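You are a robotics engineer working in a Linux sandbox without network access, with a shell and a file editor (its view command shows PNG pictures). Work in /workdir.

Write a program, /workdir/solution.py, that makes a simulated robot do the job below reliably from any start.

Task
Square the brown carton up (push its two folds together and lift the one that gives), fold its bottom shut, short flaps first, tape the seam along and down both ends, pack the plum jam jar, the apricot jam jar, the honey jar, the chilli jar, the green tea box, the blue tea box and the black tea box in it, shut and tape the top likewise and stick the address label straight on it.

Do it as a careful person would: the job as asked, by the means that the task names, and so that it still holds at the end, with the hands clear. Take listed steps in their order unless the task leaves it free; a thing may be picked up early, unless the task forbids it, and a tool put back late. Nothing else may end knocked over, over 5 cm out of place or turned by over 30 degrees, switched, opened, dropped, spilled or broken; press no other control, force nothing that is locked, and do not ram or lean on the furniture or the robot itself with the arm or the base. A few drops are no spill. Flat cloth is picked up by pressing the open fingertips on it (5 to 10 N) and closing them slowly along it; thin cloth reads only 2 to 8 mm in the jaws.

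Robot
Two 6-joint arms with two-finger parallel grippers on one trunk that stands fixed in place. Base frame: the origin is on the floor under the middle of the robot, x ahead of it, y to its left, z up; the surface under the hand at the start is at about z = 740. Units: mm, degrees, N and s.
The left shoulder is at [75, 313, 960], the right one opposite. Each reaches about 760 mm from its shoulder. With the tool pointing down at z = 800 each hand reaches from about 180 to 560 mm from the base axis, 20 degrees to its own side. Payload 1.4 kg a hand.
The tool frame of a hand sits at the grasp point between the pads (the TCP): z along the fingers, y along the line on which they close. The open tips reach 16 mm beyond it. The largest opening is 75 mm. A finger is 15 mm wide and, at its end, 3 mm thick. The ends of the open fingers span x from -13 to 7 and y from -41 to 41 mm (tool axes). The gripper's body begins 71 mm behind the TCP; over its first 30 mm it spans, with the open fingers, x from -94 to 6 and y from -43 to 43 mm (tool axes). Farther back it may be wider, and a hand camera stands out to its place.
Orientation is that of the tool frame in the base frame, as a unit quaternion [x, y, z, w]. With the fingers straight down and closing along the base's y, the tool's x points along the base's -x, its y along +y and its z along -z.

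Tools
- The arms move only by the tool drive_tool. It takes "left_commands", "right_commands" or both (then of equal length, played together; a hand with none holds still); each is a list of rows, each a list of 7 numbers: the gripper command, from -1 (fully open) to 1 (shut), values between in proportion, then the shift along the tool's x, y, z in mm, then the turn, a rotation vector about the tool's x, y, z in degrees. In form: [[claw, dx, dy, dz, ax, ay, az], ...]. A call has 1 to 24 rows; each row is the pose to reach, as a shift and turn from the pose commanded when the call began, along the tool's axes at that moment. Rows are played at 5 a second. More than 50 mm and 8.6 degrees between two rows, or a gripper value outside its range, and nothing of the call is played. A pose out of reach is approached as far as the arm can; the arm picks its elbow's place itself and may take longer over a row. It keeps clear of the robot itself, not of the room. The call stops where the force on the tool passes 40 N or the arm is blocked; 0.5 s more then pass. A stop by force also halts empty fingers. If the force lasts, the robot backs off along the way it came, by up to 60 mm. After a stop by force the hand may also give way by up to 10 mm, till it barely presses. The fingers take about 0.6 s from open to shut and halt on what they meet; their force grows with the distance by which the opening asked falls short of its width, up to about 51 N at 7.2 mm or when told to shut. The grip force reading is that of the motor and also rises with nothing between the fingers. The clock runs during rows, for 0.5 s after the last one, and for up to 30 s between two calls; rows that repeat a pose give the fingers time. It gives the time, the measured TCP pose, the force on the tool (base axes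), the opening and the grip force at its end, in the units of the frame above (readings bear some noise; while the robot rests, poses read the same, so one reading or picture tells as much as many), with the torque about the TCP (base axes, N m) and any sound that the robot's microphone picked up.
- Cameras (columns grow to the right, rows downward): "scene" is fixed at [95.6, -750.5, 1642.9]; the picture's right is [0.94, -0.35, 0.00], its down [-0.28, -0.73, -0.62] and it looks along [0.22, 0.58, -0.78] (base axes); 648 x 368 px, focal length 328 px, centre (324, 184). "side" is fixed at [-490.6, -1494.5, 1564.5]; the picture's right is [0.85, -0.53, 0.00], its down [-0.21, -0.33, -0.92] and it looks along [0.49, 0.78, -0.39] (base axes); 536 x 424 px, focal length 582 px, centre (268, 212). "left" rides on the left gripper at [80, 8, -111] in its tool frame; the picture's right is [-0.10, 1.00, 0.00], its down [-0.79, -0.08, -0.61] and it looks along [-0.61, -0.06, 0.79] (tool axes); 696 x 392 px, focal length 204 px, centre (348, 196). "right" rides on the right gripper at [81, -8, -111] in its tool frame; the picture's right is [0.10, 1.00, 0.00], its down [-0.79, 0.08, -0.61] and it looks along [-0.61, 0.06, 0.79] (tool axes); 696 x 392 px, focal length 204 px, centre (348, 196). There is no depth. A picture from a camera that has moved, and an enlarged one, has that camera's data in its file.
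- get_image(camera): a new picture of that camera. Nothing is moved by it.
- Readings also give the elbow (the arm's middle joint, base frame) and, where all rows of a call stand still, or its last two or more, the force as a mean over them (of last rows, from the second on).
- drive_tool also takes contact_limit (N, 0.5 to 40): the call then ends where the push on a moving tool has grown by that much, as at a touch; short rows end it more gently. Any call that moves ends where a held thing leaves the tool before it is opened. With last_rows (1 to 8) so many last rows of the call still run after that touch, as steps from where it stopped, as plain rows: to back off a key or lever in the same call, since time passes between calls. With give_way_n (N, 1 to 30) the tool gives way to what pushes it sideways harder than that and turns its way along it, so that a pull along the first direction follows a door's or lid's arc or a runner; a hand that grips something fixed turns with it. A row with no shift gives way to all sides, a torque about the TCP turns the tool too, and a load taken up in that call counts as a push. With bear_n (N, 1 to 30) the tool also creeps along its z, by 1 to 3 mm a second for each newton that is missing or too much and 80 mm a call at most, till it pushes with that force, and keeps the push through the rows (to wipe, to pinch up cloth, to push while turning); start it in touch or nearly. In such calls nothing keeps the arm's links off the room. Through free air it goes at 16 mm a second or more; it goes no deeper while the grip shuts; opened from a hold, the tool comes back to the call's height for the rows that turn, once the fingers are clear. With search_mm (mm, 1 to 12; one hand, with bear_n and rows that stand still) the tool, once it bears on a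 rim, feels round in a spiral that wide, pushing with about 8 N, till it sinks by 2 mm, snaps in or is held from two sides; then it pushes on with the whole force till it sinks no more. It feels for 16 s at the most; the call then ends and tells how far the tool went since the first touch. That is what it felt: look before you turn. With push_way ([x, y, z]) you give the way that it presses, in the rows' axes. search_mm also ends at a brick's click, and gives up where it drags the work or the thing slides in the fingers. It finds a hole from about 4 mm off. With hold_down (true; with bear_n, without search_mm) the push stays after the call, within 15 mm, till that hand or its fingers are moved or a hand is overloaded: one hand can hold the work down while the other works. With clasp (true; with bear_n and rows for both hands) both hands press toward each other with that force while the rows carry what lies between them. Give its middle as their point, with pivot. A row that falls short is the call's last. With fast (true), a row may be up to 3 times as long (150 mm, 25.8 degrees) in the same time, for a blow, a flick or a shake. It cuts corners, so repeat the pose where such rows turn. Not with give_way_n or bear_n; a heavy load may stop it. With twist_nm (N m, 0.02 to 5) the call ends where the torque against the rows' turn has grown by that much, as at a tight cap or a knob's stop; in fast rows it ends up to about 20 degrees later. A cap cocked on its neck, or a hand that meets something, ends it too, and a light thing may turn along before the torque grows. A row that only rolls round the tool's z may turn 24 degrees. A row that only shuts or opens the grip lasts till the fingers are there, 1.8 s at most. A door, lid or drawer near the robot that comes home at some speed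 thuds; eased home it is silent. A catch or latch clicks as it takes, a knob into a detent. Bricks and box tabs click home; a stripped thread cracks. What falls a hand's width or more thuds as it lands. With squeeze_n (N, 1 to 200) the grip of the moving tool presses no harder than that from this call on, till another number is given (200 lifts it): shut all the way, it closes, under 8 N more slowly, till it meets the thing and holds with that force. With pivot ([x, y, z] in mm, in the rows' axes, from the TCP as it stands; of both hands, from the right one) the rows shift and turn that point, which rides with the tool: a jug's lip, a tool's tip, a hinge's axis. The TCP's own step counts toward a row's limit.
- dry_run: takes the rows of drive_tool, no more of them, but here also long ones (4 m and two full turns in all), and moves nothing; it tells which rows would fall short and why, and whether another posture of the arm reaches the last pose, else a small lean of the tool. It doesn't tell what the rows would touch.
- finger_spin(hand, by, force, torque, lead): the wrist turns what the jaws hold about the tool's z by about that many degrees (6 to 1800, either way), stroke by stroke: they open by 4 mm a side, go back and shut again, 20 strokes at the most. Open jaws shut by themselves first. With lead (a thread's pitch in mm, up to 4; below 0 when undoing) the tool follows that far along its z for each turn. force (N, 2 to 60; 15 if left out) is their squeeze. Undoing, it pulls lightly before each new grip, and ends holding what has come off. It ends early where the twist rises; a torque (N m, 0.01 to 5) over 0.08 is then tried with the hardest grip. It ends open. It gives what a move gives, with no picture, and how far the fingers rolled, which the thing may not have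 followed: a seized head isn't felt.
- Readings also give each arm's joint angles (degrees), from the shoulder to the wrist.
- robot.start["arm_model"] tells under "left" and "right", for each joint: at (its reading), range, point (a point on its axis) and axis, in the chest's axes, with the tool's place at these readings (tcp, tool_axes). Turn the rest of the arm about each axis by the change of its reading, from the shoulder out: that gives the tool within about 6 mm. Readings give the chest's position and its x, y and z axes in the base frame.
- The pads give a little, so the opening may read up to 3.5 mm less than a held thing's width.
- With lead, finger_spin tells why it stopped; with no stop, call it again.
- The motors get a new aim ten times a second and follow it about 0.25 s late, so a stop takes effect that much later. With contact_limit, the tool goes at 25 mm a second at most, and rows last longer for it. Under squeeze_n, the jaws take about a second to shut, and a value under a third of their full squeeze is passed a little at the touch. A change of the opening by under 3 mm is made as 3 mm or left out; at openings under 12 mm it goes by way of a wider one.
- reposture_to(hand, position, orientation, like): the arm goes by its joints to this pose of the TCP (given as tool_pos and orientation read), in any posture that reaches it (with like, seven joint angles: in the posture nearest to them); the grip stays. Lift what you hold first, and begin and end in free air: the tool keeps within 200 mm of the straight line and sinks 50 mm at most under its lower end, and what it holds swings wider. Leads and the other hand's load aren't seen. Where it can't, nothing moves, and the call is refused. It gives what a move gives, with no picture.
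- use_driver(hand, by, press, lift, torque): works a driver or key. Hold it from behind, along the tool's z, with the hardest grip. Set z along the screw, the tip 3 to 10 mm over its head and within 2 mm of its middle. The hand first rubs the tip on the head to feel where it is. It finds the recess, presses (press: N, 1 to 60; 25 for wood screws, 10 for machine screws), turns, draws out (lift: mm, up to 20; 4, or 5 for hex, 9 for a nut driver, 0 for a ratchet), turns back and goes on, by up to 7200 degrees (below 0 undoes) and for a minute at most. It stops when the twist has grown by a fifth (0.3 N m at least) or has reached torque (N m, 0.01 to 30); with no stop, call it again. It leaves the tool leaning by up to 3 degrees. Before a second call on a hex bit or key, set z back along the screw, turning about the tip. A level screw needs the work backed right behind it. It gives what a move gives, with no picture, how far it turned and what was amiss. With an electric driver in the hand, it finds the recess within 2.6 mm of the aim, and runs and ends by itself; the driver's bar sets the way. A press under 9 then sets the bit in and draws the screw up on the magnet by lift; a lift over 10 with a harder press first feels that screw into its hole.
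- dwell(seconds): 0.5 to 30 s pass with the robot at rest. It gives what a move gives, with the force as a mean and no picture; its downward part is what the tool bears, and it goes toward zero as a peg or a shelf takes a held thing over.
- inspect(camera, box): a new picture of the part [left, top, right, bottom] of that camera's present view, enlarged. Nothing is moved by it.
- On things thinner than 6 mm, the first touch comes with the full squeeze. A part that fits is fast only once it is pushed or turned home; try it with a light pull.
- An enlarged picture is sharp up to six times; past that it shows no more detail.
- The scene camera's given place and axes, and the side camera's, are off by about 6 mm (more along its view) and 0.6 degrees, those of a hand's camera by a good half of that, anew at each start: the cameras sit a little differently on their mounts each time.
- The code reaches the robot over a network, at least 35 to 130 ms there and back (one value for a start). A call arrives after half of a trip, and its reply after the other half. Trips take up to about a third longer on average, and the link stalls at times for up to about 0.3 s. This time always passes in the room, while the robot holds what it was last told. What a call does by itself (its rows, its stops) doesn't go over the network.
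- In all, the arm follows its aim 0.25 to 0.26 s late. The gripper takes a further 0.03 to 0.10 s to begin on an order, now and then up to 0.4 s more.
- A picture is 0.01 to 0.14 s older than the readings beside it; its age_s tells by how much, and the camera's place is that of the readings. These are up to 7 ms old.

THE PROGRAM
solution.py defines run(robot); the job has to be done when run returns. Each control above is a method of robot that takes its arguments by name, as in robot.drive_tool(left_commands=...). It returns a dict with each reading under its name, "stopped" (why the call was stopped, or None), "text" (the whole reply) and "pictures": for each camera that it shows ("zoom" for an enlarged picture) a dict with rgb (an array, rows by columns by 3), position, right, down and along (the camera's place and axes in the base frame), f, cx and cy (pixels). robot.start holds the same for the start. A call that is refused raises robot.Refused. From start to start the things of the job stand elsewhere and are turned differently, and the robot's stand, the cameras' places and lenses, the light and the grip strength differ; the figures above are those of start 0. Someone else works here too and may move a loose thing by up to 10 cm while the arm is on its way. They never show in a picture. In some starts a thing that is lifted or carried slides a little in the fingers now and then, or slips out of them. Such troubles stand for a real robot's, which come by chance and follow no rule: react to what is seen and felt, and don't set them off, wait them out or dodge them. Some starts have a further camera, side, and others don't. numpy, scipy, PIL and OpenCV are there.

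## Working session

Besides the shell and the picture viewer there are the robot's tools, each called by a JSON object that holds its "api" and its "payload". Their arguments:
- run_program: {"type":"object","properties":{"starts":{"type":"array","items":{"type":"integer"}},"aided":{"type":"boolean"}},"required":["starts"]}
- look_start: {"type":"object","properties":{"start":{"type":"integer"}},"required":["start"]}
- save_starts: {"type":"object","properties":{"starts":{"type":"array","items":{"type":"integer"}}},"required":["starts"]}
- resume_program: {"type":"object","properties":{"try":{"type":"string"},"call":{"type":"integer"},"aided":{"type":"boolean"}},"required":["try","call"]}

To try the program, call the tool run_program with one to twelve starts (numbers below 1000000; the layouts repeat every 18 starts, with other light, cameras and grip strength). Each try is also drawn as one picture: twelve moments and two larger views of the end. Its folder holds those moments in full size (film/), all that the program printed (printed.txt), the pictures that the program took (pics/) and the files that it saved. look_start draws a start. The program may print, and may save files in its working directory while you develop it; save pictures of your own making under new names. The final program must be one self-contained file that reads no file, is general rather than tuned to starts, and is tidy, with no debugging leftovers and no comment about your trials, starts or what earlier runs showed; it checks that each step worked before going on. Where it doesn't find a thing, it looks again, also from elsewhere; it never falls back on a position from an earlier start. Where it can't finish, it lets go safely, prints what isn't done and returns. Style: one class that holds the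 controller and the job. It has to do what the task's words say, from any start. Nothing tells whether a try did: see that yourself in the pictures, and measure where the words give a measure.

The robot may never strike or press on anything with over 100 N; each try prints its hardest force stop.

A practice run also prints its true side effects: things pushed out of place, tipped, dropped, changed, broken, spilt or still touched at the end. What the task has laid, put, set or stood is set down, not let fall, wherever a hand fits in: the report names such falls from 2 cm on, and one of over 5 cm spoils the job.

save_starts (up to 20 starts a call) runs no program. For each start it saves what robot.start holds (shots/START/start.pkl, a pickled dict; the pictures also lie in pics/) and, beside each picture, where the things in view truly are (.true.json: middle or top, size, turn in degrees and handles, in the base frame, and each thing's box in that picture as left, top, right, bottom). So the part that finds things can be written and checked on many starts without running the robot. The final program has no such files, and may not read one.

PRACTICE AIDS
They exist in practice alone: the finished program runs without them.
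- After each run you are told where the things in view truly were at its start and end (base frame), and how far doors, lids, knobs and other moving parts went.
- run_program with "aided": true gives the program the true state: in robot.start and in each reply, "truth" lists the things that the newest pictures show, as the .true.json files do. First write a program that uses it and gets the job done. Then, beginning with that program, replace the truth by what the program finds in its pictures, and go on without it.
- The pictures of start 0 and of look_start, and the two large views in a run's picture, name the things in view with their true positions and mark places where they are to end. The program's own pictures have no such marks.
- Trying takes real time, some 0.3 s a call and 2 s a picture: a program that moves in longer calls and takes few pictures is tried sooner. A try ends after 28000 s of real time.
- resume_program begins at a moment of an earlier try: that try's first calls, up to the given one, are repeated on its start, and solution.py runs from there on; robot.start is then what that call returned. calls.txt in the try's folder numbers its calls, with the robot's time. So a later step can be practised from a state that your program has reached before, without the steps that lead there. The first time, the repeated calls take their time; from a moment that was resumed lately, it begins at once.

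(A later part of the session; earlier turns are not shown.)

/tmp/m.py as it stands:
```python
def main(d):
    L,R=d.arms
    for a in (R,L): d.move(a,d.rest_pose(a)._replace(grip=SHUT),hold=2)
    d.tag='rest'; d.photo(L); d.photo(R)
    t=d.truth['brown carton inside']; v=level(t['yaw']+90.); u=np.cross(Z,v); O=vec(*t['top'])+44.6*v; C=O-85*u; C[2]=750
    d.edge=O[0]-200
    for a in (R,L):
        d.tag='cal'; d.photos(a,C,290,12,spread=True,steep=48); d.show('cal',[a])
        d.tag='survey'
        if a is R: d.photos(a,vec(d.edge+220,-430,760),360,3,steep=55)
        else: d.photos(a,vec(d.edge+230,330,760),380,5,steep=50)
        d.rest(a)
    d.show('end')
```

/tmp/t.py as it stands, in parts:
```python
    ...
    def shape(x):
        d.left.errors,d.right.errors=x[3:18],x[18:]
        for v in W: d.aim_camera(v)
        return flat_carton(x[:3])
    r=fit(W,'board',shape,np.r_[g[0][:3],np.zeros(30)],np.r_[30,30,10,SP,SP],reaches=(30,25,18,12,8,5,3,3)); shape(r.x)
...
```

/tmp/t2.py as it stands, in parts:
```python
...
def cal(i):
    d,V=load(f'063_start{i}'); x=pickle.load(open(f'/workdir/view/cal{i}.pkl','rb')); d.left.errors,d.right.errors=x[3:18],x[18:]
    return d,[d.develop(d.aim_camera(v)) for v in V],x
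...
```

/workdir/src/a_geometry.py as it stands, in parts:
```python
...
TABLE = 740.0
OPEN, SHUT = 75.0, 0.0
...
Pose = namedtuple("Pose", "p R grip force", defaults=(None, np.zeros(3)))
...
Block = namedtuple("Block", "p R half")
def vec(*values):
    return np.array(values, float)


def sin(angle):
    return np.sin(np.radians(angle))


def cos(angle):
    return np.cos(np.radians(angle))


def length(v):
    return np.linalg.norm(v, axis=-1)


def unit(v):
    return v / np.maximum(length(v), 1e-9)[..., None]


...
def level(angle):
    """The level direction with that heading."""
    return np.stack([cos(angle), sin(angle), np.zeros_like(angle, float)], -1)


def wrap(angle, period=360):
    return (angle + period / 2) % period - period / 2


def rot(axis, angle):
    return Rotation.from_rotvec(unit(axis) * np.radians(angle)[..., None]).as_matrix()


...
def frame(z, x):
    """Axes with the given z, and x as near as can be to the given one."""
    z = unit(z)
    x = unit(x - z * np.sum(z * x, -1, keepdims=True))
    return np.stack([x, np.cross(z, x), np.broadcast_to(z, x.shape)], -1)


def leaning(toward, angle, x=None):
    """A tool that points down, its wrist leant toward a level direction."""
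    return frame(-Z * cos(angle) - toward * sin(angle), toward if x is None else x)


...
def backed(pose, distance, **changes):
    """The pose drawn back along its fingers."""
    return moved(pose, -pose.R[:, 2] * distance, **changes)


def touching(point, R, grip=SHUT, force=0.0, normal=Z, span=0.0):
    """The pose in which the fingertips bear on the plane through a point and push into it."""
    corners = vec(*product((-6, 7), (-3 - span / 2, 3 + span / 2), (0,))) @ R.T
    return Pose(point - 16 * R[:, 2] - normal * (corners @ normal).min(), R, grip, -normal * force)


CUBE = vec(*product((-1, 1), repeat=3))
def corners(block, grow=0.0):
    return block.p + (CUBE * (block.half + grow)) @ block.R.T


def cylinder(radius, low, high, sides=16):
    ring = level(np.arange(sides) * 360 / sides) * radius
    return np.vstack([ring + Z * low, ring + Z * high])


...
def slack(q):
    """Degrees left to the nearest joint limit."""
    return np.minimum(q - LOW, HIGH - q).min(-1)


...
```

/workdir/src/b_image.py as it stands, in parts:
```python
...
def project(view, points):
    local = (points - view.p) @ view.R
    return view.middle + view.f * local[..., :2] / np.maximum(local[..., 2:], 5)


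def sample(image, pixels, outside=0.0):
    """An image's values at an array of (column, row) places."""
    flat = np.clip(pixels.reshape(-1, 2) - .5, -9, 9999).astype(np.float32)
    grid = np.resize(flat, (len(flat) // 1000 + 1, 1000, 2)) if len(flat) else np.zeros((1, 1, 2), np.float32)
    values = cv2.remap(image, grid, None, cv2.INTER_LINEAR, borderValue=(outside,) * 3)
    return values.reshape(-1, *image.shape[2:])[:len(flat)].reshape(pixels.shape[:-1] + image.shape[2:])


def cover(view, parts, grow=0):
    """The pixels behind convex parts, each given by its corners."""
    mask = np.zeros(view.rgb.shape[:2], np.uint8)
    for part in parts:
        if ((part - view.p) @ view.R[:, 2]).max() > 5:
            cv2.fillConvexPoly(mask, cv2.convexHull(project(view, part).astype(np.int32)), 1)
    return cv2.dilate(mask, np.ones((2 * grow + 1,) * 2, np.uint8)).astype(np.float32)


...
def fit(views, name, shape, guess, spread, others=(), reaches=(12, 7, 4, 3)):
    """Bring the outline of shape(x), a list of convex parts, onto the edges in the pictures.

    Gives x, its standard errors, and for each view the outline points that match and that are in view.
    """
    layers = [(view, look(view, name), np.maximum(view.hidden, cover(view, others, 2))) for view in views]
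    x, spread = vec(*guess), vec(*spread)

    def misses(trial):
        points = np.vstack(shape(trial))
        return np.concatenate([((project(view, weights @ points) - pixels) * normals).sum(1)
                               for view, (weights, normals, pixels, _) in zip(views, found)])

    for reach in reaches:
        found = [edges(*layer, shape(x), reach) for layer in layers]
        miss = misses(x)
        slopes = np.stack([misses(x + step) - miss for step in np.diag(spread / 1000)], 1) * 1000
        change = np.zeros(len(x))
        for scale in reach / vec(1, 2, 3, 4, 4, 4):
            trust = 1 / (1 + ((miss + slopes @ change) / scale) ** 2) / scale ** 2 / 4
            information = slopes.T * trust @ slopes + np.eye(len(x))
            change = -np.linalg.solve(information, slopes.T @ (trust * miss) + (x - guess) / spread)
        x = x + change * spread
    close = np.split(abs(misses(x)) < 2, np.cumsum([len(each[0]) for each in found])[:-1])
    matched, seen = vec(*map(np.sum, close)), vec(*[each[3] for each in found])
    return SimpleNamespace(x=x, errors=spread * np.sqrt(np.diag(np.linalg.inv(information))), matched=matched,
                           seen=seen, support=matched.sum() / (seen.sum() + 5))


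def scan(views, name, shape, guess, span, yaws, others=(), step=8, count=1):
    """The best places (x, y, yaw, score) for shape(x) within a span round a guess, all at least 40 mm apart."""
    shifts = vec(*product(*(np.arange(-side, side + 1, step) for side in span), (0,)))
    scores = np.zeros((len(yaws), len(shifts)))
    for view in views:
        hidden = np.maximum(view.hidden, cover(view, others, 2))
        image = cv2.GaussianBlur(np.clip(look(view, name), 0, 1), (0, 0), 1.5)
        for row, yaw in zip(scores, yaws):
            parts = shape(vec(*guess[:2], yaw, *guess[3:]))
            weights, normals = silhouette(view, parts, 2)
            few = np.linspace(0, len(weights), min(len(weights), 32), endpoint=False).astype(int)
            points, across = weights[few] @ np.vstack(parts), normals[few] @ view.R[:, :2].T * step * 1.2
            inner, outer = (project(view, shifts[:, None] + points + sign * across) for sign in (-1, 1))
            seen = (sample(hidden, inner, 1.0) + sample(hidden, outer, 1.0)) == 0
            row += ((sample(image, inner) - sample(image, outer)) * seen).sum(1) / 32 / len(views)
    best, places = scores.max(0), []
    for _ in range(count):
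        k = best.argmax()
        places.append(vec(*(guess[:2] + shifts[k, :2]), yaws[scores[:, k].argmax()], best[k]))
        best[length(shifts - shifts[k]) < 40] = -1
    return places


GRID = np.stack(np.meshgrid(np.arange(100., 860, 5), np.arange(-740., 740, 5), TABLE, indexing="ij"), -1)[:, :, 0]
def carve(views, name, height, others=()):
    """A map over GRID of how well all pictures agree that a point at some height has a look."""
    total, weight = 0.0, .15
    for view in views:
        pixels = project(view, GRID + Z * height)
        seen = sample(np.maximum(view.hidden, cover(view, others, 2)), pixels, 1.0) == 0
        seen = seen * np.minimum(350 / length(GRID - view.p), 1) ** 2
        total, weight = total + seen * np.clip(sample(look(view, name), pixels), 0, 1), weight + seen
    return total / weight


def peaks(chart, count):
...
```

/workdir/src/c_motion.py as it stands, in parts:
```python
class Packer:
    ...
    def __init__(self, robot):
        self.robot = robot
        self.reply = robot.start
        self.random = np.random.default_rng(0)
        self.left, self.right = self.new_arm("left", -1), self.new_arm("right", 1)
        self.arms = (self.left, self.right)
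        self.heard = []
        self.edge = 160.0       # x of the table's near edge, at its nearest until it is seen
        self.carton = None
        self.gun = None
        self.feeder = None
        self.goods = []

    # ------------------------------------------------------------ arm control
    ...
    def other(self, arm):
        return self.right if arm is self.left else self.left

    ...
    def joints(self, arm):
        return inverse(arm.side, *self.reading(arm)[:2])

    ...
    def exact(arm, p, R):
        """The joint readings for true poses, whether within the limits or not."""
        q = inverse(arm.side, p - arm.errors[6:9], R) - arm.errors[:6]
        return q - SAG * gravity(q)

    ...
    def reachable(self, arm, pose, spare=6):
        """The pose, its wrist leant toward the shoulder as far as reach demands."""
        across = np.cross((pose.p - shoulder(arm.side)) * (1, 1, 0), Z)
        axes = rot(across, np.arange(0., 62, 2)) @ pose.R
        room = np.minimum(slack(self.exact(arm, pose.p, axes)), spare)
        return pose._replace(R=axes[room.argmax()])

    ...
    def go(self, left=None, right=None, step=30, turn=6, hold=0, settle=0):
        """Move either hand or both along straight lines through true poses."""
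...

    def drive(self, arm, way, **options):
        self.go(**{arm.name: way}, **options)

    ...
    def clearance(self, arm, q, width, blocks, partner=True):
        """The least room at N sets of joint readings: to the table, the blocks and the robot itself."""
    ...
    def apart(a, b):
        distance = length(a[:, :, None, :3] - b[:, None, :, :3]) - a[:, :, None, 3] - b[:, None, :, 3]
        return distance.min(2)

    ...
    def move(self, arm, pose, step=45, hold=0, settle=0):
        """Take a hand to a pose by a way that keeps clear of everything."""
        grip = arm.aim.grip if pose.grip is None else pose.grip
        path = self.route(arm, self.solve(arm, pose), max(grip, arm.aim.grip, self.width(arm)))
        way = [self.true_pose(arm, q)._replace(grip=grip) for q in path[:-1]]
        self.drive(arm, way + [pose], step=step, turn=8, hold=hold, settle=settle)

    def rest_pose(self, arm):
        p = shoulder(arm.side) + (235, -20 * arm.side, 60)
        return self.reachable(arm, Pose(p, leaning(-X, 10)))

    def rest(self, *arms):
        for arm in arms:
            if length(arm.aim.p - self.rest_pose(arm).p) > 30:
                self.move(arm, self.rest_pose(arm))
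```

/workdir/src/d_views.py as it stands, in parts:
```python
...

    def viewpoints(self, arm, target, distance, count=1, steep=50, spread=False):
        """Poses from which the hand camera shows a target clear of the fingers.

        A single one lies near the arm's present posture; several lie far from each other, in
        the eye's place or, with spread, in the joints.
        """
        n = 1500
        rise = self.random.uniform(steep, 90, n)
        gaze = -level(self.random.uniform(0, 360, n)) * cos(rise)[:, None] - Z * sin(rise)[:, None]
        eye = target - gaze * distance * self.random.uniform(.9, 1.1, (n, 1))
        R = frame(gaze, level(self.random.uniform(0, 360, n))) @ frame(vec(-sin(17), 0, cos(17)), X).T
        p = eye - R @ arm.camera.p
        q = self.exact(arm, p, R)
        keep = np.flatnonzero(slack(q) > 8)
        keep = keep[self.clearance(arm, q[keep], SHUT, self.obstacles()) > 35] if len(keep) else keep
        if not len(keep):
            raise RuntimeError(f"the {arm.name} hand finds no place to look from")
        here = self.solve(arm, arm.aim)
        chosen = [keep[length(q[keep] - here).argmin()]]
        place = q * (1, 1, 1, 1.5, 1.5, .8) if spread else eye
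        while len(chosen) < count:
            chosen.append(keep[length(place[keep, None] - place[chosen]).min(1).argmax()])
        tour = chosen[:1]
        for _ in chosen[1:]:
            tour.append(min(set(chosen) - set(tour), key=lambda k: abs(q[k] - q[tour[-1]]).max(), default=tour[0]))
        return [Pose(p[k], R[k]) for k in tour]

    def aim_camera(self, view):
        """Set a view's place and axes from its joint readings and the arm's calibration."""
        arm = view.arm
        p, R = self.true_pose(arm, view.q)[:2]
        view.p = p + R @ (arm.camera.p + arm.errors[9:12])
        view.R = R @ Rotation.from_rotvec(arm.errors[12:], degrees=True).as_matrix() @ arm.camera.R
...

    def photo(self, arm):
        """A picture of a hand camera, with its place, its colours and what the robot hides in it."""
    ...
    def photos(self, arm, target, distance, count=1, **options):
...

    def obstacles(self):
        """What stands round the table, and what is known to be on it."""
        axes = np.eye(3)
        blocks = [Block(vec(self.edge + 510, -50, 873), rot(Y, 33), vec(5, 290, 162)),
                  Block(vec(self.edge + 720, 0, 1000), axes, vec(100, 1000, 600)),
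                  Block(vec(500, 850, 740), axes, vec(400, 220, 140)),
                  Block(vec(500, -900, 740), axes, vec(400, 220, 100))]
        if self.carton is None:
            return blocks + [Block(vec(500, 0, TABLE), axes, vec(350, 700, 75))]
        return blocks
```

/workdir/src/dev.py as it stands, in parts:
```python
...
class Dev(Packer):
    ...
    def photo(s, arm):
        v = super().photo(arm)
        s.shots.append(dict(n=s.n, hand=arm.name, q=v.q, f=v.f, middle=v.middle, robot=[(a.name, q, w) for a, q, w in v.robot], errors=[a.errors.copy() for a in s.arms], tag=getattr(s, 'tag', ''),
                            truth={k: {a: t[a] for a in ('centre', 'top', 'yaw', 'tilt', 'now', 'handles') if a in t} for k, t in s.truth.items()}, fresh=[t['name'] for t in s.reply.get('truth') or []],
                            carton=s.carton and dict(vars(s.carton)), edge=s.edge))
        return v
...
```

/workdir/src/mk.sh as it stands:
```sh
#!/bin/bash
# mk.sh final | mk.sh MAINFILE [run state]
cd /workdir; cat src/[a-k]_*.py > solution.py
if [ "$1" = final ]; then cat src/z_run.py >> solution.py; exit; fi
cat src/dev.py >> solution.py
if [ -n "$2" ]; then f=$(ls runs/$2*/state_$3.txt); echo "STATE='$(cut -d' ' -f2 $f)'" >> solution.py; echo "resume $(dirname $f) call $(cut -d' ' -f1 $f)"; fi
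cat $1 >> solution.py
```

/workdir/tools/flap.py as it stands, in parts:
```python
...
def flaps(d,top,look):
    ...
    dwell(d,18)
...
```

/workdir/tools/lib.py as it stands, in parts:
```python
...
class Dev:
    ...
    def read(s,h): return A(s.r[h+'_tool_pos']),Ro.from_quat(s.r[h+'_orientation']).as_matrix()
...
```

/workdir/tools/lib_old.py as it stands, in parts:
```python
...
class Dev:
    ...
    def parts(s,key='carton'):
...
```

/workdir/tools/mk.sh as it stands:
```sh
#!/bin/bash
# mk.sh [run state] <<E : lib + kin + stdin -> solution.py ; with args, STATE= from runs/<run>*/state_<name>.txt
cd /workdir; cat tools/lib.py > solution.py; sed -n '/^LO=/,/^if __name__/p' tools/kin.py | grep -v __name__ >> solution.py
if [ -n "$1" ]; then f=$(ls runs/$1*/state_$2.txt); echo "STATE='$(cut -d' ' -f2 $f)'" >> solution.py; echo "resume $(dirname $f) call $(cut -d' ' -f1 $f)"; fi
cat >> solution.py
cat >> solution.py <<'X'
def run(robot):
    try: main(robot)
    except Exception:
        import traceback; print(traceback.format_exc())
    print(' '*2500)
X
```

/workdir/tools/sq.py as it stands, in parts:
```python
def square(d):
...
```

```bash
cd /workdir; cat > src/b_shapes.py <<'E'
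# ---------------------------------------------------------------- the things
# A place on the table is (x, y, yaw). The carton's own x runs across it, away from the robot,
# and its own y along it, to the left.

def place(parts, x):
    """Convex parts given in a thing's own frame, set on the table."""
    R = rot(Z, x[2])
    return [part @ R.T + (x[0], x[1], TABLE) for part in parts]


def block_at(x, middle, half):
    return Block(place([vec(*middle)], x)[0], rot(Z, x[2]), vec(*half))


def shifted(x, ahead, left=0.0, turn=0.0):
    """A place moved along its own axes."""
    return vec(*place([vec(ahead, left, 0)], x)[0][:2], x[2] + turn)


def flat_carton(x):
    """The upper faces of the flat carton."""
    def face(reach, *stations):
        return vec(*[(side * reach, y, z) for side in (-1, 1) for y, z in stations])

    return place([face(136.5, (-201.5, 13.5), (31.5, 13.5)), face(132.6, (38.5, 13.4), (201.5, 6.7)),
                  face(50.5, (-205, 13.5), (35, 13.5)), face(47, (35, 13.5), (205, 6.6)),
                  face(130, (20, 13.5), (50, 13))], x)


# The opened carton's stances: its axes, the angle of the flaps at its own lower end, its middle's height.
Stance = namedtuple("Stance", "R lower height")
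LYING = Stance(rot(Y, -90), 0, 88.5)
BOTTOM_UP = Stance(np.eye(3), 0, 136.5)
ON_END = Stance(rot(X, -90), 90, 123.5)
UPRIGHT = Stance(np.eye(3), 90, 52.3)
HALF_LONG, HALF_WIDE, HALF_HIGH = 121.7, 86.8, 50.5


def panels(x, stance):
    """Walls and flaps as blocks. x: place, shear, and the upper flaps' angles (left, right, near, far)."""
    across, blocks = level(x[3]), []
    walls = ((HALF_LONG * Y, across, HALF_WIDE, 47), (-HALF_LONG * Y, across, HALF_WIDE, 47),
             (-HALF_WIDE * across, Y, HALF_LONG, HALF_HIGH), (HALF_WIDE * across, Y, HALF_LONG, HALF_HIGH))
    for (middle, along, half, high), upper in zip(walls, x[4:]):
        out = unit(middle - along * (middle @ along))
        blocks.append((middle, (along, out, Z), (half + 1.7, 1.75, high)))
        for end, angle in ((Z, upper), (-Z, stance.lower)):
            way, normal = end * cos(angle) - out * sin(angle), end * sin(angle) + out * cos(angle)
            blocks.append((middle + end * high + way * 43, (along, normal, way), (half - 5.2, 1.75, 43)))
    R = rot(Z, x[2]) @ stance.R
    centre = vec(x[0], x[1], TABLE + stance.height * (cos(x[3]) if stance is LYING else 1))
    return [Block(centre + R @ p, R @ np.stack(axes, 1), vec(*half)) for p, axes, half in blocks]


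# The tape gun's frame lies in the middle of its handle, with x toward the roller.
GUN_HEIGHT, GUN_WEIGHT, GUN_CENTRE, ROLLER = 29.0, .45 * 9.81, vec(105, 15, 0), vec(231, -34, 0)
GUN_RED = [vec(*product((-65, 65), (-10, 10), (-11, 11))), cylinder(38, 24, 25) + (126, 28, 0)]
GUN_BALLS = vec(*[(x, 0, 0, 15) for x in (-55, -25, 5, 35, 65)], (185, -15, 0, 27), (222, -22, 0, 27),
                *[(126 + 30 * cos(a), 28 + 30 * sin(a), 0, 26) for a in range(0, 360, 60)])


def gun_shape(x):
    return place([part + Z * GUN_HEIGHT for part in GUN_RED], x)


def gun_blocks(x):
    return [block_at(x, (0, 0, 29), (65, 11, 13)), block_at(x, (126, 28, 29), (50, 50, 25)),
            block_at(x, (205, -20, 29), (38, 26, 27))]


# The label's free end points along its own -x.
LABEL, FEEDER_HEIGHT = vec(*product((-57, 57), (-38, 38), (0,))), 75.0


def label_shape(x):
    return place([LABEL + Z * FEEDER_HEIGHT], x)


# How many goods there are of each look, and their sizes as they stand and as they may lie.
GOODS = {"gold": 4, "green": 1, "blue": 1, "black": 1}
JAR = (vec(46, 46, 62), vec(62, 46, 46))
TEA = (vec(52, 40, 68), vec(68, 52, 40), vec(68, 40, 52))


def standing(good):
    return good.size[2] > good.size[0]


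def good_block(good):
    return block_at(good.x, Z * good.size[2] / 2, good.size / 2 * ((.92, .92, 1) if good.look == "gold" else 1))


def good_shape(good):
    """The shape function of a tea box, or of a jar's lid."""
    if good.look != "gold":
        part = (CUBE + Z) * good.size / 2
    else:
        part = cylinder(22, 53, 62) if standing(good) else cylinder(22, 22, 31) @ rot(Y, 90).T + Z * 23
    return lambda x: place([part + Z * good.floor], x)


E
cat > src/b_work.py <<'E'
# ---------------------------------------------------------------- hand poses, in the frame of the thing worked on

DOWN = frame(-Z, -X)


def placed(pose, x, height=0.0):
    R = rot(Z, x[2])
    return Pose(R @ pose.p + (x[0], x[1], TABLE + height), R @ pose.R, pose.grip, R @ pose.force)


def tip(x, y, z, R, grip=SHUT, force=np.zeros(3)):
    """The pose with the fingertips at a point, none of their corners lower."""
    return touching(vec(x, y, z), R, grip)._replace(force=force)


def brace(y, z, push=0, lean=20, x=-25):
    """The left fingers at the flat carton's left fold."""
    return tip(x, y, z, rot(X, -lean) @ DOWN, force=-push * Y)


def lifter(y, z, force=np.zeros(3), lean=12, x=-35):
    """The right fingers at its right fold."""
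    return tip(x, y, z, rot(X, lean) @ rot(Y, -25) @ DOWN, force=force)


def lifting(angle, push):
    y, z = -35 - 170 * cos(angle), 170 * sin(angle) + 1
    return lifter(y, z, push * unit(vec(0, 205 - y, 4 - z)), 12 if angle < 30 else 20)


def overbending(angle):
    return lifter(-155 - 160 * cos(angle), 160 * sin(angle), lean=20, x=-20)


def clasping(side, half, pitch, push=0, lean=42):
    """Shut fingers on a wall at y = half or -half, pointing ahead and down by the pitch."""
    inward = side * Y
    R = frame(inward * sin(lean) + vec(cos(pitch), 0, -sin(pitch)) * cos(lean), vec(-sin(pitch), 0, -cos(pitch)))
    return Pose(-inward * half - 16 * R[:, 2], R, SHUT, inward * push)


# From here on heights count from the hinges of the long flaps.

def on_short_flap(out, angle, R, push, off, span, reach=60, x=0):
    way, normal = Z * cos(angle) - out * sin(angle), out * cos(angle) + Z * sin(angle)
    point = out * HALF_LONG + (x, 0, -3.5) + way * reach + normal * (1.75 + off)
    return touching(point, R, span, push, normal, span)


def left_flap(angle, push=0, off=0):
    return on_short_flap(Y, angle, leaning(Y, 40), push, off, 70)


def right_flap(angle, push=0, off=0):
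    """On the empty carton, with two fingertips far apart so that it keeps square."""
    return on_short_flap(-Y, angle, leaning(-Y, np.interp(angle, (30, 100), (28, 12)), Y), push, off, 70)


def right_top_flap(angle, push=0, off=0):
    return on_short_flap(-Y, angle, leaning(-X, 28), push, off, 0, 62, 16)


def keeping(angle, push=0, off=0):
    """The left hand keeps its short flap down and leaves room for the right hand."""
    return on_short_flap(Y, angle, leaning(Y, 58), push, off, 50, 56)


def wedge(angle, push=0, lift=0, grip=OPEN):
    """The open right hand holds both short flaps, one with each finger."""
    reach, bias = np.interp(angle, (65, 93), (70, 78)), np.interp(angle, (65, 93), (40, 45))
    return tip(16, reach * sin(angle) + bias - HALF_LONG, reach * cos(angle) - 1.7 + lift,
               leaning(-X, 20), grip, -push * Z)


NEAR, FAR = -1, 1


def pinching(flap, angle, grip=SHUT, push=0, back=0):
    """The left hand has the left end of a long flap between its fingers."""
    T = rot(Y, -flap * angle)
    pose = Pose(flap * HALF_WIDE * X + T @ vec(0, 103, 64), T @ leaning(Y, 73), grip)
    return backed(pose, back, force=-push * Z)


def holding(angle, push=0, lift=0):
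    """The right hand keeps the near long flap down."""
    return tip(60 * sin(angle) - HALF_WIDE, -50, 1.7 + 60 * cos(angle) + lift, leaning(-X, 20), OPEN,
               push * (X * cos(angle) - Z * sin(angle)))


def sweeping(flap, angle, push=0, lift=0, off=0):
    """One left finger turns a long flap; once both are shut, each finger holds one of them."""
    lean = np.interp(angle, (54, 75), (48, 36)) if flap == NEAR else 44
    x = flap * (HALF_WIDE - 62 * sin(angle) + (1.7 + off) * cos(angle) - 22.5)
    return tip(x, 90 if flap == NEAR else 60, 1.7 * sin(angle) + 62 * cos(angle) + lift, leaning(Y, lean), 45,
               -push * (Z * sin(angle) + flap * X * cos(angle)))


def anchoring(lift, push=0):
    """The left hand pins the carton down beside the seam."""
    return tip(68, 20, 1.7 + lift, leaning(level(30), 45, Y), force=-push * Z)


def dragging(grip, back=0):
    """The left hand has the upper edge of the upright far flap."""
    return backed(Pose(vec(HALF_WIDE, 30, 72), leaning(Y, 25), grip), back)


# The hand on the gun's handle, in the gun's frame: to move it about, and to tape with it.
MOVING_GRIP = Pose(vec(44, 0, -7), leaning(-X, 20))
TAPING_GRIP = Pose(vec(46, 0, -7), leaning(-X, 8, X))


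def rolling(grip, y, z, rise, force=np.zeros(3)):
    """The hand when the roller's axis is at (y, z) over the seam and the handle rises toward +y."""
    R = frame(-X, -Y * cos(rise) - Z * sin(rise))
    return Pose(vec(0, y, z) + R @ (grip.p - ROLLER), R @ grip.R, SHUT, force)


def on_label(x, z, pitch, grip=SHUT):
    """Fingertips that point along x and down by the pitch, one above the other."""
    R = frame(vec(cos(pitch), 0, -sin(pitch)), Y)
    return Pose(vec(x, 0, z) - 16 * R[:, 2], R, grip)


def dabbing(x, z, push=0):
    return tip(x, 0, z, leaning(X, 30), 44, -push * Z)


def on_good(height, tilt, depth):
    """Fingers that reach a depth below the top of a standing thing, the wrist leant along its x."""
    R = leaning(X, tilt)
    return Pose(Z * (height - depth + 7 * cos(tilt)) - 9 * R[:, 2], R)


# Where the goods go in the carton, in the order of packing: x, y and the heading of the hand's x.
SLOTS = {"jar": ((48, -58, 0), (-48, -58, 180), (0, 91, 90), (48, 54, 0)),
         "tea": ((46, -2, 0), (-46, -2, 180), (-46, 52, 180))}


E
cat > /tmp/t3.py <<'E'
import sys; sys.path.insert(0,'/tmp')
from t2 import *
np.set_printoptions(precision=1)
for i in range(18,24):
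    d,V,x=cal(i); V=[v for v in V if v.tag!='cal']
    w=carve(V,'white',0)-carve(V,'green',0)
    px=np.median(w[:,40:-50],1); py=np.median(w[50:90],0)
    gx=px[4:]-px[:-4]; gy=py[4:]-py[:-4]
    print(i,GRID[2+gx.argmax(),0,0],gx.max().round(2),GRID[0,2+gy.argmin(),1],gy.min().round(2),GRID[0,2+gy[:100].argmax(),1],gy[:100].max().round(2),x[:2])
E
src/mk.sh /tmp/m.py; sed -i 's/flat_carton(x\[:3\])/flat_carton(x)/' /tmp/t.py; python3 /tmp/t3.py
```

```text
18 220.0 0.82 465.0 -0.89 -360.0 0.47 [ 370.9 -127.3]
19 165.0 0.71 670.0 -0.82 -560.0 1.09 [365.4  87.7]
20 265.0 0.81 615.0 -0.86 -615.0 0.88 [461.1  37.5]
21 265.0 0.76 570.0 -0.88 -665.0 0.99 [461.9 -17.3]
22 215.0 0.72 570.0 -0.85 -665.0 0.99 [383.3 -21.6]
23 265.0 0.8 615.0 -0.89 -615.0 0.95 [432.8  19.9]
```

```bash
cd /workdir; python3 - <<'E'
s=open('/workdir/src/b_image.py').read()
s=s.replace('''def cover(view, parts, grow=0):
    """The pixels behind convex parts, each given by its corners."""
    mask = np.zeros(view.rgb.shape[:2], np.uint8)
    for part in parts:
        if ((part - view.p) @ view.R[:, 2]).max() > 5:
            cv2.fillConvexPoly(mask, cv2.convexHull(project(view, part).astype(np.int32)), 1)
    return cv2.dilate(mask, np.ones((2 * grow + 1,) * 2, np.uint8)).astype(np.float32)
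''','''def cover(view, parts, grow):
    """The pixels behind convex parts, each given by its corners."""
    mask = np.zeros(view.rgb.shape[:2], np.uint8)
    for part in parts:
        if ((part - view.p) @ view.R[:, 2]).max() > 5:
            cv2.fillConvexPoly(mask, cv2.convexHull(project(view, part).astype(np.int32)), 1)
    return cv2.dilate(mask, np.ones((2 * grow + 1,) * 2, np.uint8)).astype(np.float32)


def hiding(view, others, parts=None):
    """The pixels that the robot hides, and those other things that are not behind the given parts."""
    far = np.inf if parts is None else length(np.vstack(parts).mean(0) - view.p) + 20
    return np.maximum(view.hidden, cover(view, [part for part in others if length(part.mean(0) - view.p) < far], 2))
''')
s=s.replace("np.maximum(view.hidden, cover(view, others, 2))) for view in views]\n    x, spread = vec(*guess), vec(*spread)","hiding(view, others, shape(guess))) for view in views]\n    x, spread = guess, vec(*spread)")
s=s.replace("hidden = np.maximum(view.hidden, cover(view, others, 2))","hidden = hiding(view, others, shape(guess))")
s=s.replace("sample(np.maximum(view.hidden, cover(view, others, 2)), pixels, 1.0)","sample(hiding(view, others), pixels, 1.0)")
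s=s.replace('''    """The best places (x, y, yaw, score) for shape(x) within a span round a guess, all at least 40 mm apart."""''','''    """The best (x, score) for shape(x) within a span round a guess, at places well apart."""''')
s=s.replace("places.append(vec(*(guess[:2] + shifts[k, :2]), yaws[scores[:, k].argmax()], best[k]))\n        best[length(shifts - shifts[k]) < 40] = -1","places.append((vec(*(guess[:2] + shifts[k, :2]), yaws[scores[:, k].argmax()], *guess[3:]), best[k]))\n        best[length(shifts - shifts[k]) < 3 * step] = -1")
open('/workdir/src/b_image.py','w').write(s)

s=open('/workdir/src/d_views.py').read()
a=s.index('    def obstacles')
s=s[:a]
s=s.replace("steep=50, spread=False","rises=(50, 90), spread=False").replace("self.random.uniform(steep, 90, n)","self.random.uniform(*rises, n)")
open('/workdir/src/d_views.py','w').write(s)

s=open('/workdir/src/c_motion.py').read()
s=s.replace('''        self.edge = 160.0       # x of the table's near edge, at its nearest until it is seen
        self.carton = None
        self.gun = None
        self.feeder = None
        self.goods = []
''','''        self.table = None
        self.carton = None
        self.gun = None
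        self.label = None
        self.goods = []
        self.site = None        # the place and height that work() counts poses from
''')
s=s.replace('''    def drive(self, arm, way, **options):
''','''    def work(self, left=None, right=None, **options):
        """As go, with poses in the frame of the present site."""
        self.go(*[way and [placed(pose, *self.site) for pose in ([way] if isinstance(way, Pose) else way)]
                  for way in (left, right)], **options)

    def drive(self, arm, way, **options):
''')
s=s.replace('''    def rest_pose(self, arm):''','''    def approach(self, left=None, right=None, **options):
        """As move, with poses in the frame of the present site."""
        for arm, pose in ((self.right, right), (self.left, left)):
            if pose:
                self.move(arm, placed(pose, *self.site), **options)

    def room(self, arm, poses, blocks, width=SHUT):
        """For each true pose, the least of the room round the arm and twice the slack of its joints."""
        q = self.exact(arm, vec(*[pose.p for pose in poses]), vec(*[pose.R for pose in poses]))
        room = 2 * slack(q)
        near = room > 0
        if near.any():
            room[near] = np.minimum(room[near], self.clearance(arm, q[near], width, blocks, partner=False))
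        return room

    def rest_pose(self, arm):''')
s=s.replace("return self.reachable(arm, Pose(p, leaning(-X, 10)))","return self.reachable(arm, Pose(p, leaning(-X, 10), None if len(arm.cargo) else SHUT))")
s=s.replace("self.move(arm, self.rest_pose(arm))","self.move(arm, self.rest_pose(arm), hold=1)")
open('/workdir/src/c_motion.py','w').write(s)
E
cat > src/e_sight.py <<'E'
    # ------------------------------------------------------------ what stands where

    def surroundings(self):
        """The leaflet, the wall and what stands on the neighbouring tables."""
        near, middle, half = (self.table.near, self.table.middle, 240) if self.table else (160, 0, 450)
        aside = 845 if self.table else 700
        return [Block(vec(near + 515, middle - 15, 873), rot(Y, 33), vec(5, half, 162)),
                Block(vec(near + 720, 0, 1000), np.eye(3), vec(100, 1000, 600)),
                Block(vec(500, middle + aside, TABLE), np.eye(3), vec(400, 220, 110)),
                Block(vec(500, middle - aside - 150, TABLE), np.eye(3), vec(400, 220, 100))]

    def things(self, but=None):
        """The things of the job that no hand has, as blocks."""
        blocks = [good_block(good) for good in self.goods if good is not but]
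        if self.carton and self.carton is not but:
            x, stance = self.carton.x, self.carton.stance
            blocks += panels(x, stance) if stance else [block_at(x, (0, 0, 7), (137, 205, 7))]
        if self.gun and self.gun is not but and not self.gun.held:
            blocks += gun_blocks(self.gun.x)
        if self.label and self.label is not but:
            blocks.append(block_at(self.label.x, (26, 0, 38), (61, 60, 38)))
        return blocks

    def obstacles(self):
        unseen = [] if self.surveyed else [Block(vec(500, 0, TABLE), np.eye(3), vec(350, 750, 75))]
        return self.surroundings() + self.things() + unseen

    def on_table(self, p, margin):
        x, y = p[..., 0] - self.table.near, p[..., 1] - self.table.middle
        return (x > margin) & (abs(y) < 615 - margin) & (x < np.where(abs(y + 15) < 210 + margin, 430, 615) - margin)

    # ------------------------------------------------------------ finding things

    def survey(self):
        """Calibrate both arms on the flat carton, then find the table and all that is on it."""
        self.rest(self.right, self.left)
        views, guess, yaws = [self.photo(arm) for arm in self.arms], vec(430, -20, 0), np.arange(-60., 61, 5)
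        spread = (.5, .7, .7, 3, 1.5, 3, 10, 10, 10, 3, 3, 6, .4, .4, .4)

        def calibrated(x):
            self.left.errors, self.right.errors = x[3:18], x[18:]
            for view in views:
                self.aim_camera(view)
            return flat_carton(x)

        for _ in range(3):
            guess = scan(views, "board", flat_carton, guess, (200, 220), yaws, step=20)[0][0]
            views = []
            for arm in (self.right, self.left):
                views += self.photos(arm, vec(*guess[:2], TABLE), 310, 12, rises=(48, 90), spread=True)
                self.rest(arm)
            starts = scan(views, "board", flat_carton, guess, (140, 140), yaws, step=20, count=2)
            best = max((fit(views, "board", calibrated, np.r_[x, np.zeros(30)], (30, 30, 10, *spread, *spread),
                            reaches=(30, 25, 18, 12, 8, 5, 3, 3)) for x, _ in starts), key=lambda one: one.support)
            sound = best.support > .75 and (best.matched < .4 * best.seen).sum() < 3
            calibrated(best.x * sound)
            for arm in self.arms:
                arm.aim = self.pose(arm)._replace(grip=SHUT)
            if sound:
                break
        else:
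            raise RuntimeError("the flat carton is not to be seen")
        self.carton = SimpleNamespace(name="the carton", x=best.x[:3], stance=None)
        views += self.photos(self.right, vec(430, -430, TABLE), 380, 3)
        self.rest(self.right)
        views += self.photos(self.left, vec(470, 330, TABLE), 400, 4)
        chart = carve(views, "white", 0)
        ahead, across = np.median(chart[:, 60:-60], 1), np.median(chart[50:90, 200:], 0)
        self.table = SimpleNamespace(near=GRID[2 + (ahead[4:] - ahead[:-4])[:60].argmax(), 0, 0],
                                     middle=GRID[0, 202 + (across[4:] - across[:-4]).argmin(), 1] - 615)
        self.find_goods(views)
        self.rest(self.left)
        side = vec(self.table.near + 180, self.table.middle - 400, 0)
        self.gun = SimpleNamespace(name="the tape gun", x=side, held=False)
        self.label = SimpleNamespace(name="the label", x=side)
        self.find_gun(views[24:27], 250, others=[])
        self.find_label(views[24:27], 250)
        self.surveyed = True

    def locate(self, thing, name, shape, spread, views, span, turn, step, others=None, arms=None):
        """Fit a thing's place to pictures, searching a span round its last one; else look from elsewhere."""
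        others = [corners(block) for block in (self.things(thing) if others is None else others)]
        yaws = thing.x[2] + np.arange(-turn, turn + 1., 8)
        for attempt in range(3):
            starts = [thing.x] + [x for x, _ in scan(views, name, shape, thing.x, (span, span), yaws, others, step, 2)]
            fits = [fit(views, name, shape, x, spread, others, (step + 2, 7, 4, 3)) for x in starts]
            best = max(fits, key=lambda one: one.matched.sum() * one.support)
            if best.support > .6 - .05 * attempt and best.errors[:2].max() < 3:
                thing.x = best.x
                return best
            if attempt < 2:
                views = self.views_of(np.vstack(shape(thing.x)).mean(0), arms or [self.right], 2 + attempt)
        raise RuntimeError(f"{thing.name} is not to be seen")

    def views_of(self, target, arms, count=1, distance=340, rises=(45, 80)):
        views = []
        for arm in arms:
            views += self.photos(arm, target, distance, count, rises=rises)
            if len(arms) > 1:
                self.rest(arm)
        return views

    def find_gun(self, views, span=110, **options):
        self.locate(self.gun, "red", gun_shape, (15, 15, 10), views, span, 176 if span > 150 else 32, 10, **options)

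    def find_label(self, views, span=110):
        self.locate(self.label, "white", label_shape, (15, 15, 10), views, span, 64 if span > 150 else 32, 8)

    def carton_shape(self, x):
        return [corners(block) for block in panels(x, self.carton.stance)] if self.carton.stance else flat_carton(x)

    def find_carton(self, *arms, views=None, flaps=8):
        """Measure the carton's place, shear and upper flaps, by the cameras of the given hands."""
        carton = self.carton
        spread = (20, 20, 8, 8 if carton.stance.lower == 0 else .3, *[flaps] * 4) if carton.stance else (20, 20, 8)
        views = views or self.views_of(np.vstack(self.carton_shape(carton.x)).mean(0), arms, 3 - len(arms))
        return self.locate(carton, "board", self.carton_shape, spread, views, 120, 32, 12, arms=arms)

    def find_goods(self, views):
        """Find the goods that are not on the list, looking over the table part by part if need be."""
        spots = ((200, 350), (380, 400), (250, 50), (250, -250), (150, 450), (400, 200))
        for ahead, aside in (*spots, (None, None)):
            for name, count in GOODS.items():
                missing = count - sum(good.look == name for good in self.goods)
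                for merit, good in self.candidates(views, name, missing) if missing else ():
                    free = all(length(good.x[:2] - other.x[:2]) > 38 for other in self.goods)
                    if missing and free and merit > .3:
                        self.goods.append(good)
                        missing -= 1
            if len(self.goods) == sum(GOODS.values()):
                return
            if ahead:
                arm, target = self.left if aside > 0 else self.right, vec(self.table.near + ahead, aside, TABLE)
                self.rest(self.other(arm))
                views = views[-8:] + self.photos(arm, target, 360, 3)
        raise RuntimeError("not all the goods are to be seen")

    def candidates(self, views, name, count):
        """Goods of one look that the pictures may show, standing or lying, the likeliest first."""
        others, found = [corners(block) for block in self.things()], []
        for size in JAR if name == "gold" else TEA:
            height = 60 if size is JAR[0] else 23
            yaws = np.arange(0, 1 if size is JAR[0] else 360 if name == "gold" else 180, 15.)
            for p in peaks(carve(views, name, height, others) * self.on_table(GRID, 10), count + 2):
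                good = SimpleNamespace(name="a good", look=name, size=size, floor=0.0, packed=False)
                near = [view for view in views if not sample(view.hidden, project(view, p + Z * height), 1.0)]
                near = sorted(near, key=lambda view: length((view.p - p) * (1, 1, .3)))[:5]
                if len(near) > 1:
                    x, score = scan(near, name, good_shape(good), p * (1, 1, 0), (30, 30), yaws, others, 5)[0]
                    result = fit(near, name, good_shape(good), x, (10, 10, 20), others, (6, 4, 3))
                    good.x = result.x
                    found.append(((score + result.support) / 2 - (.1 if standing(good) else .2), good))
        return sorted(found, key=lambda entry: -entry[0])

E
sed -i 's/        self.table = None/        self.surveyed = False\n        self.table = None/' src/c_motion.py
sed -i 's/, edge=s.edge))/, table=s.table and dict(vars(s.table))))/; s/carton=s.carton and dict(vars(s.carton))/carton=s.carton and (s.carton.x, s.carton.stance and tuple(s.carton.stance))/' src/dev.py
src/mk.sh /tmp/m.py; cat > /tmp/t3.py <<'E'
import sys; sys.path.insert(0,'/tmp')
from t2 import *
np.set_printoptions(precision=1)
for i,E,M in zip(range(18,24),(220,165,265,265,215,265),(-150,55,0,-45,-45,0)):
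    d,V,x=cal(i); T=d.truth; t0=time.time(); V=V[2:]
    t=T['brown carton inside']; v=level(t['yaw']+90.); u=np.cross(Z,v); C=vec(*t['top'])+44.6*v-85*u
    true=lambda p:(rot(Z,x[2]-t['yaw']-90)@(vec(*p)-C))[:2]+x[:2]
    d.table=SimpleNamespace(near=E,middle=M); d.carton=SimpleNamespace(x=x[:3],stance=None)
    for name,count in GOODS.items():
        out=[]
        for m,g in d.candidates(V,name,count)[:count+3]:
            k=min([k for k in T if k.endswith('jar' if name=='gold' else name+' tea box')],key=lambda k:length(true(T[k]['centre'])-g.x[:2])); e=g.x[:2]-true(T[k]['centre'])
            out.append(f"{m:.2f}{'' if standing(g) else 'L'}"+(f" {length(e):.0f}"+(f"/{wrap(g.x[2]-T[k]['yaw']-(x[2]-t['yaw']-90),180):.0f}" if name!='gold' else '') if length(e)<30 else f" F{g.x[:2].round()}"))
        print(i,name,' | '.join(out))
    print(time.time()-t0)
E
python3 /tmp/t3.py
```

```text
18 gold 0.73 1 | 0.71 9 | 0.69 7 | 0.36 8 | 0.22L F[ 512. -379.] | 0.21L F[ 482. -411.] | 0.17L F[330. 337.]
18 green 0.53 2/-1 | 0.48 2/1 | 0.30L 12/-9 | 0.29 5/1
18 blue 0.58 4/-0 | 0.45 3/-5 | 0.36 3/-2 | 0.26L 14/-17
18 black 0.63 3/-0 | 0.39L 11/-13 | 0.27 F[ 404. -561.] | 0.26 F[ 346. -558.]
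5.25420618057251
19 gold 0.76 3 | 0.65 4 | 0.56 4 | 0.52 3 | 0.31L 12 | 0.30L 12 | 0.21L 6
19 green 0.62 0/0 | 0.61 0/0 | 0.33 17/-1 | 0.24L 11/-2
19 blue 0.57 3/-3 | 0.49 3/6 | 0.22L 10/-4 | 0.20L 9/-2
19 black 0.55 2/0 | 0.53 1/-1 | 0.31L 7/-7 | 0.27L 4/4
4.9842305183410645
20 gold 0.79 1 | 0.76 1 | 0.71 1 | 0.52 4 | 0.22L F[ 509. -289.] | 0.21L F[ 543. -249.] | 0.18 F[ 489. -189.]
20 green 0.71 2/-0 | 0.70 2/-0 | 0.56 2/-0 | 0.26L 7/15
20 blue 0.63 2/1 | 0.60 1/2 | 0.19L 15/-79 | 0.19L 14/-10
20 black 0.65 1/0 | 0.53 1/0 | 0.30L 8/1 | 0.29L 8/0
5.040816068649292
21 gold 0.71 7 | 0.62 5 | 0.58 4 | 0.48 5 | 0.26 F[ 482. -234.] | 0.18L F[ 568. -280.] | 0.18L F[675.  41.]
21 green 0.55 5/-5 | 0.52 5/-5 | 0.41 8/-14 | 0.30L 18/19
21 blue 0.51 10/-1 | 0.51 10/-1 | 0.43 10/-0 | 0.30L 19/6
21 black 0.64 8/1 | 0.36L 20/85 | 0.35L 16/2 | 0.27 F[ 559. -421.]
4.6021387577056885
22 gold 0.72 3 | 0.63 2 | 0.55 4 | 0.40 5 | 0.31L F[520. 280.] | 0.21L F[270. 471.] | 0.17 F[ 434. -217.]
22 green 0.62 3/-1 | 0.61 3/-1 | 0.37L 9/-1 | 0.37L 9/-1
22 blue 0.68 3/-2 | 0.68 3/-2 | 0.29 10/-86 | 0.27L 10/-1
22 black 0.36 F[ 656. -460.] | 0.35 F[ 639. -444.] | 0.35L F[ 640. -450.] | 0.31 F[ 563. -486.]
4.940337657928467
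23 gold 0.80 2 | 0.63 4 | 0.57 6 | 0.55 2 | 0.28L F[342. 406.] | 0.24L F[338. 343.] | 0.24 F[ 475. -198.]
23 green 0.75 1/-1 | 0.75 1/-1 | 0.28L 10/-2 | 0.27L 10/-2
23 blue 0.59 2/2 | 0.57 2/2 | 0.42 4/-0 | 0.35L 8/2
23 black 0.65 3/0 | 0.30L 7/-14 | 0.28 F[ 484. -385.] | 0.27 F[ 455. -467.]
4.839198112487793
```

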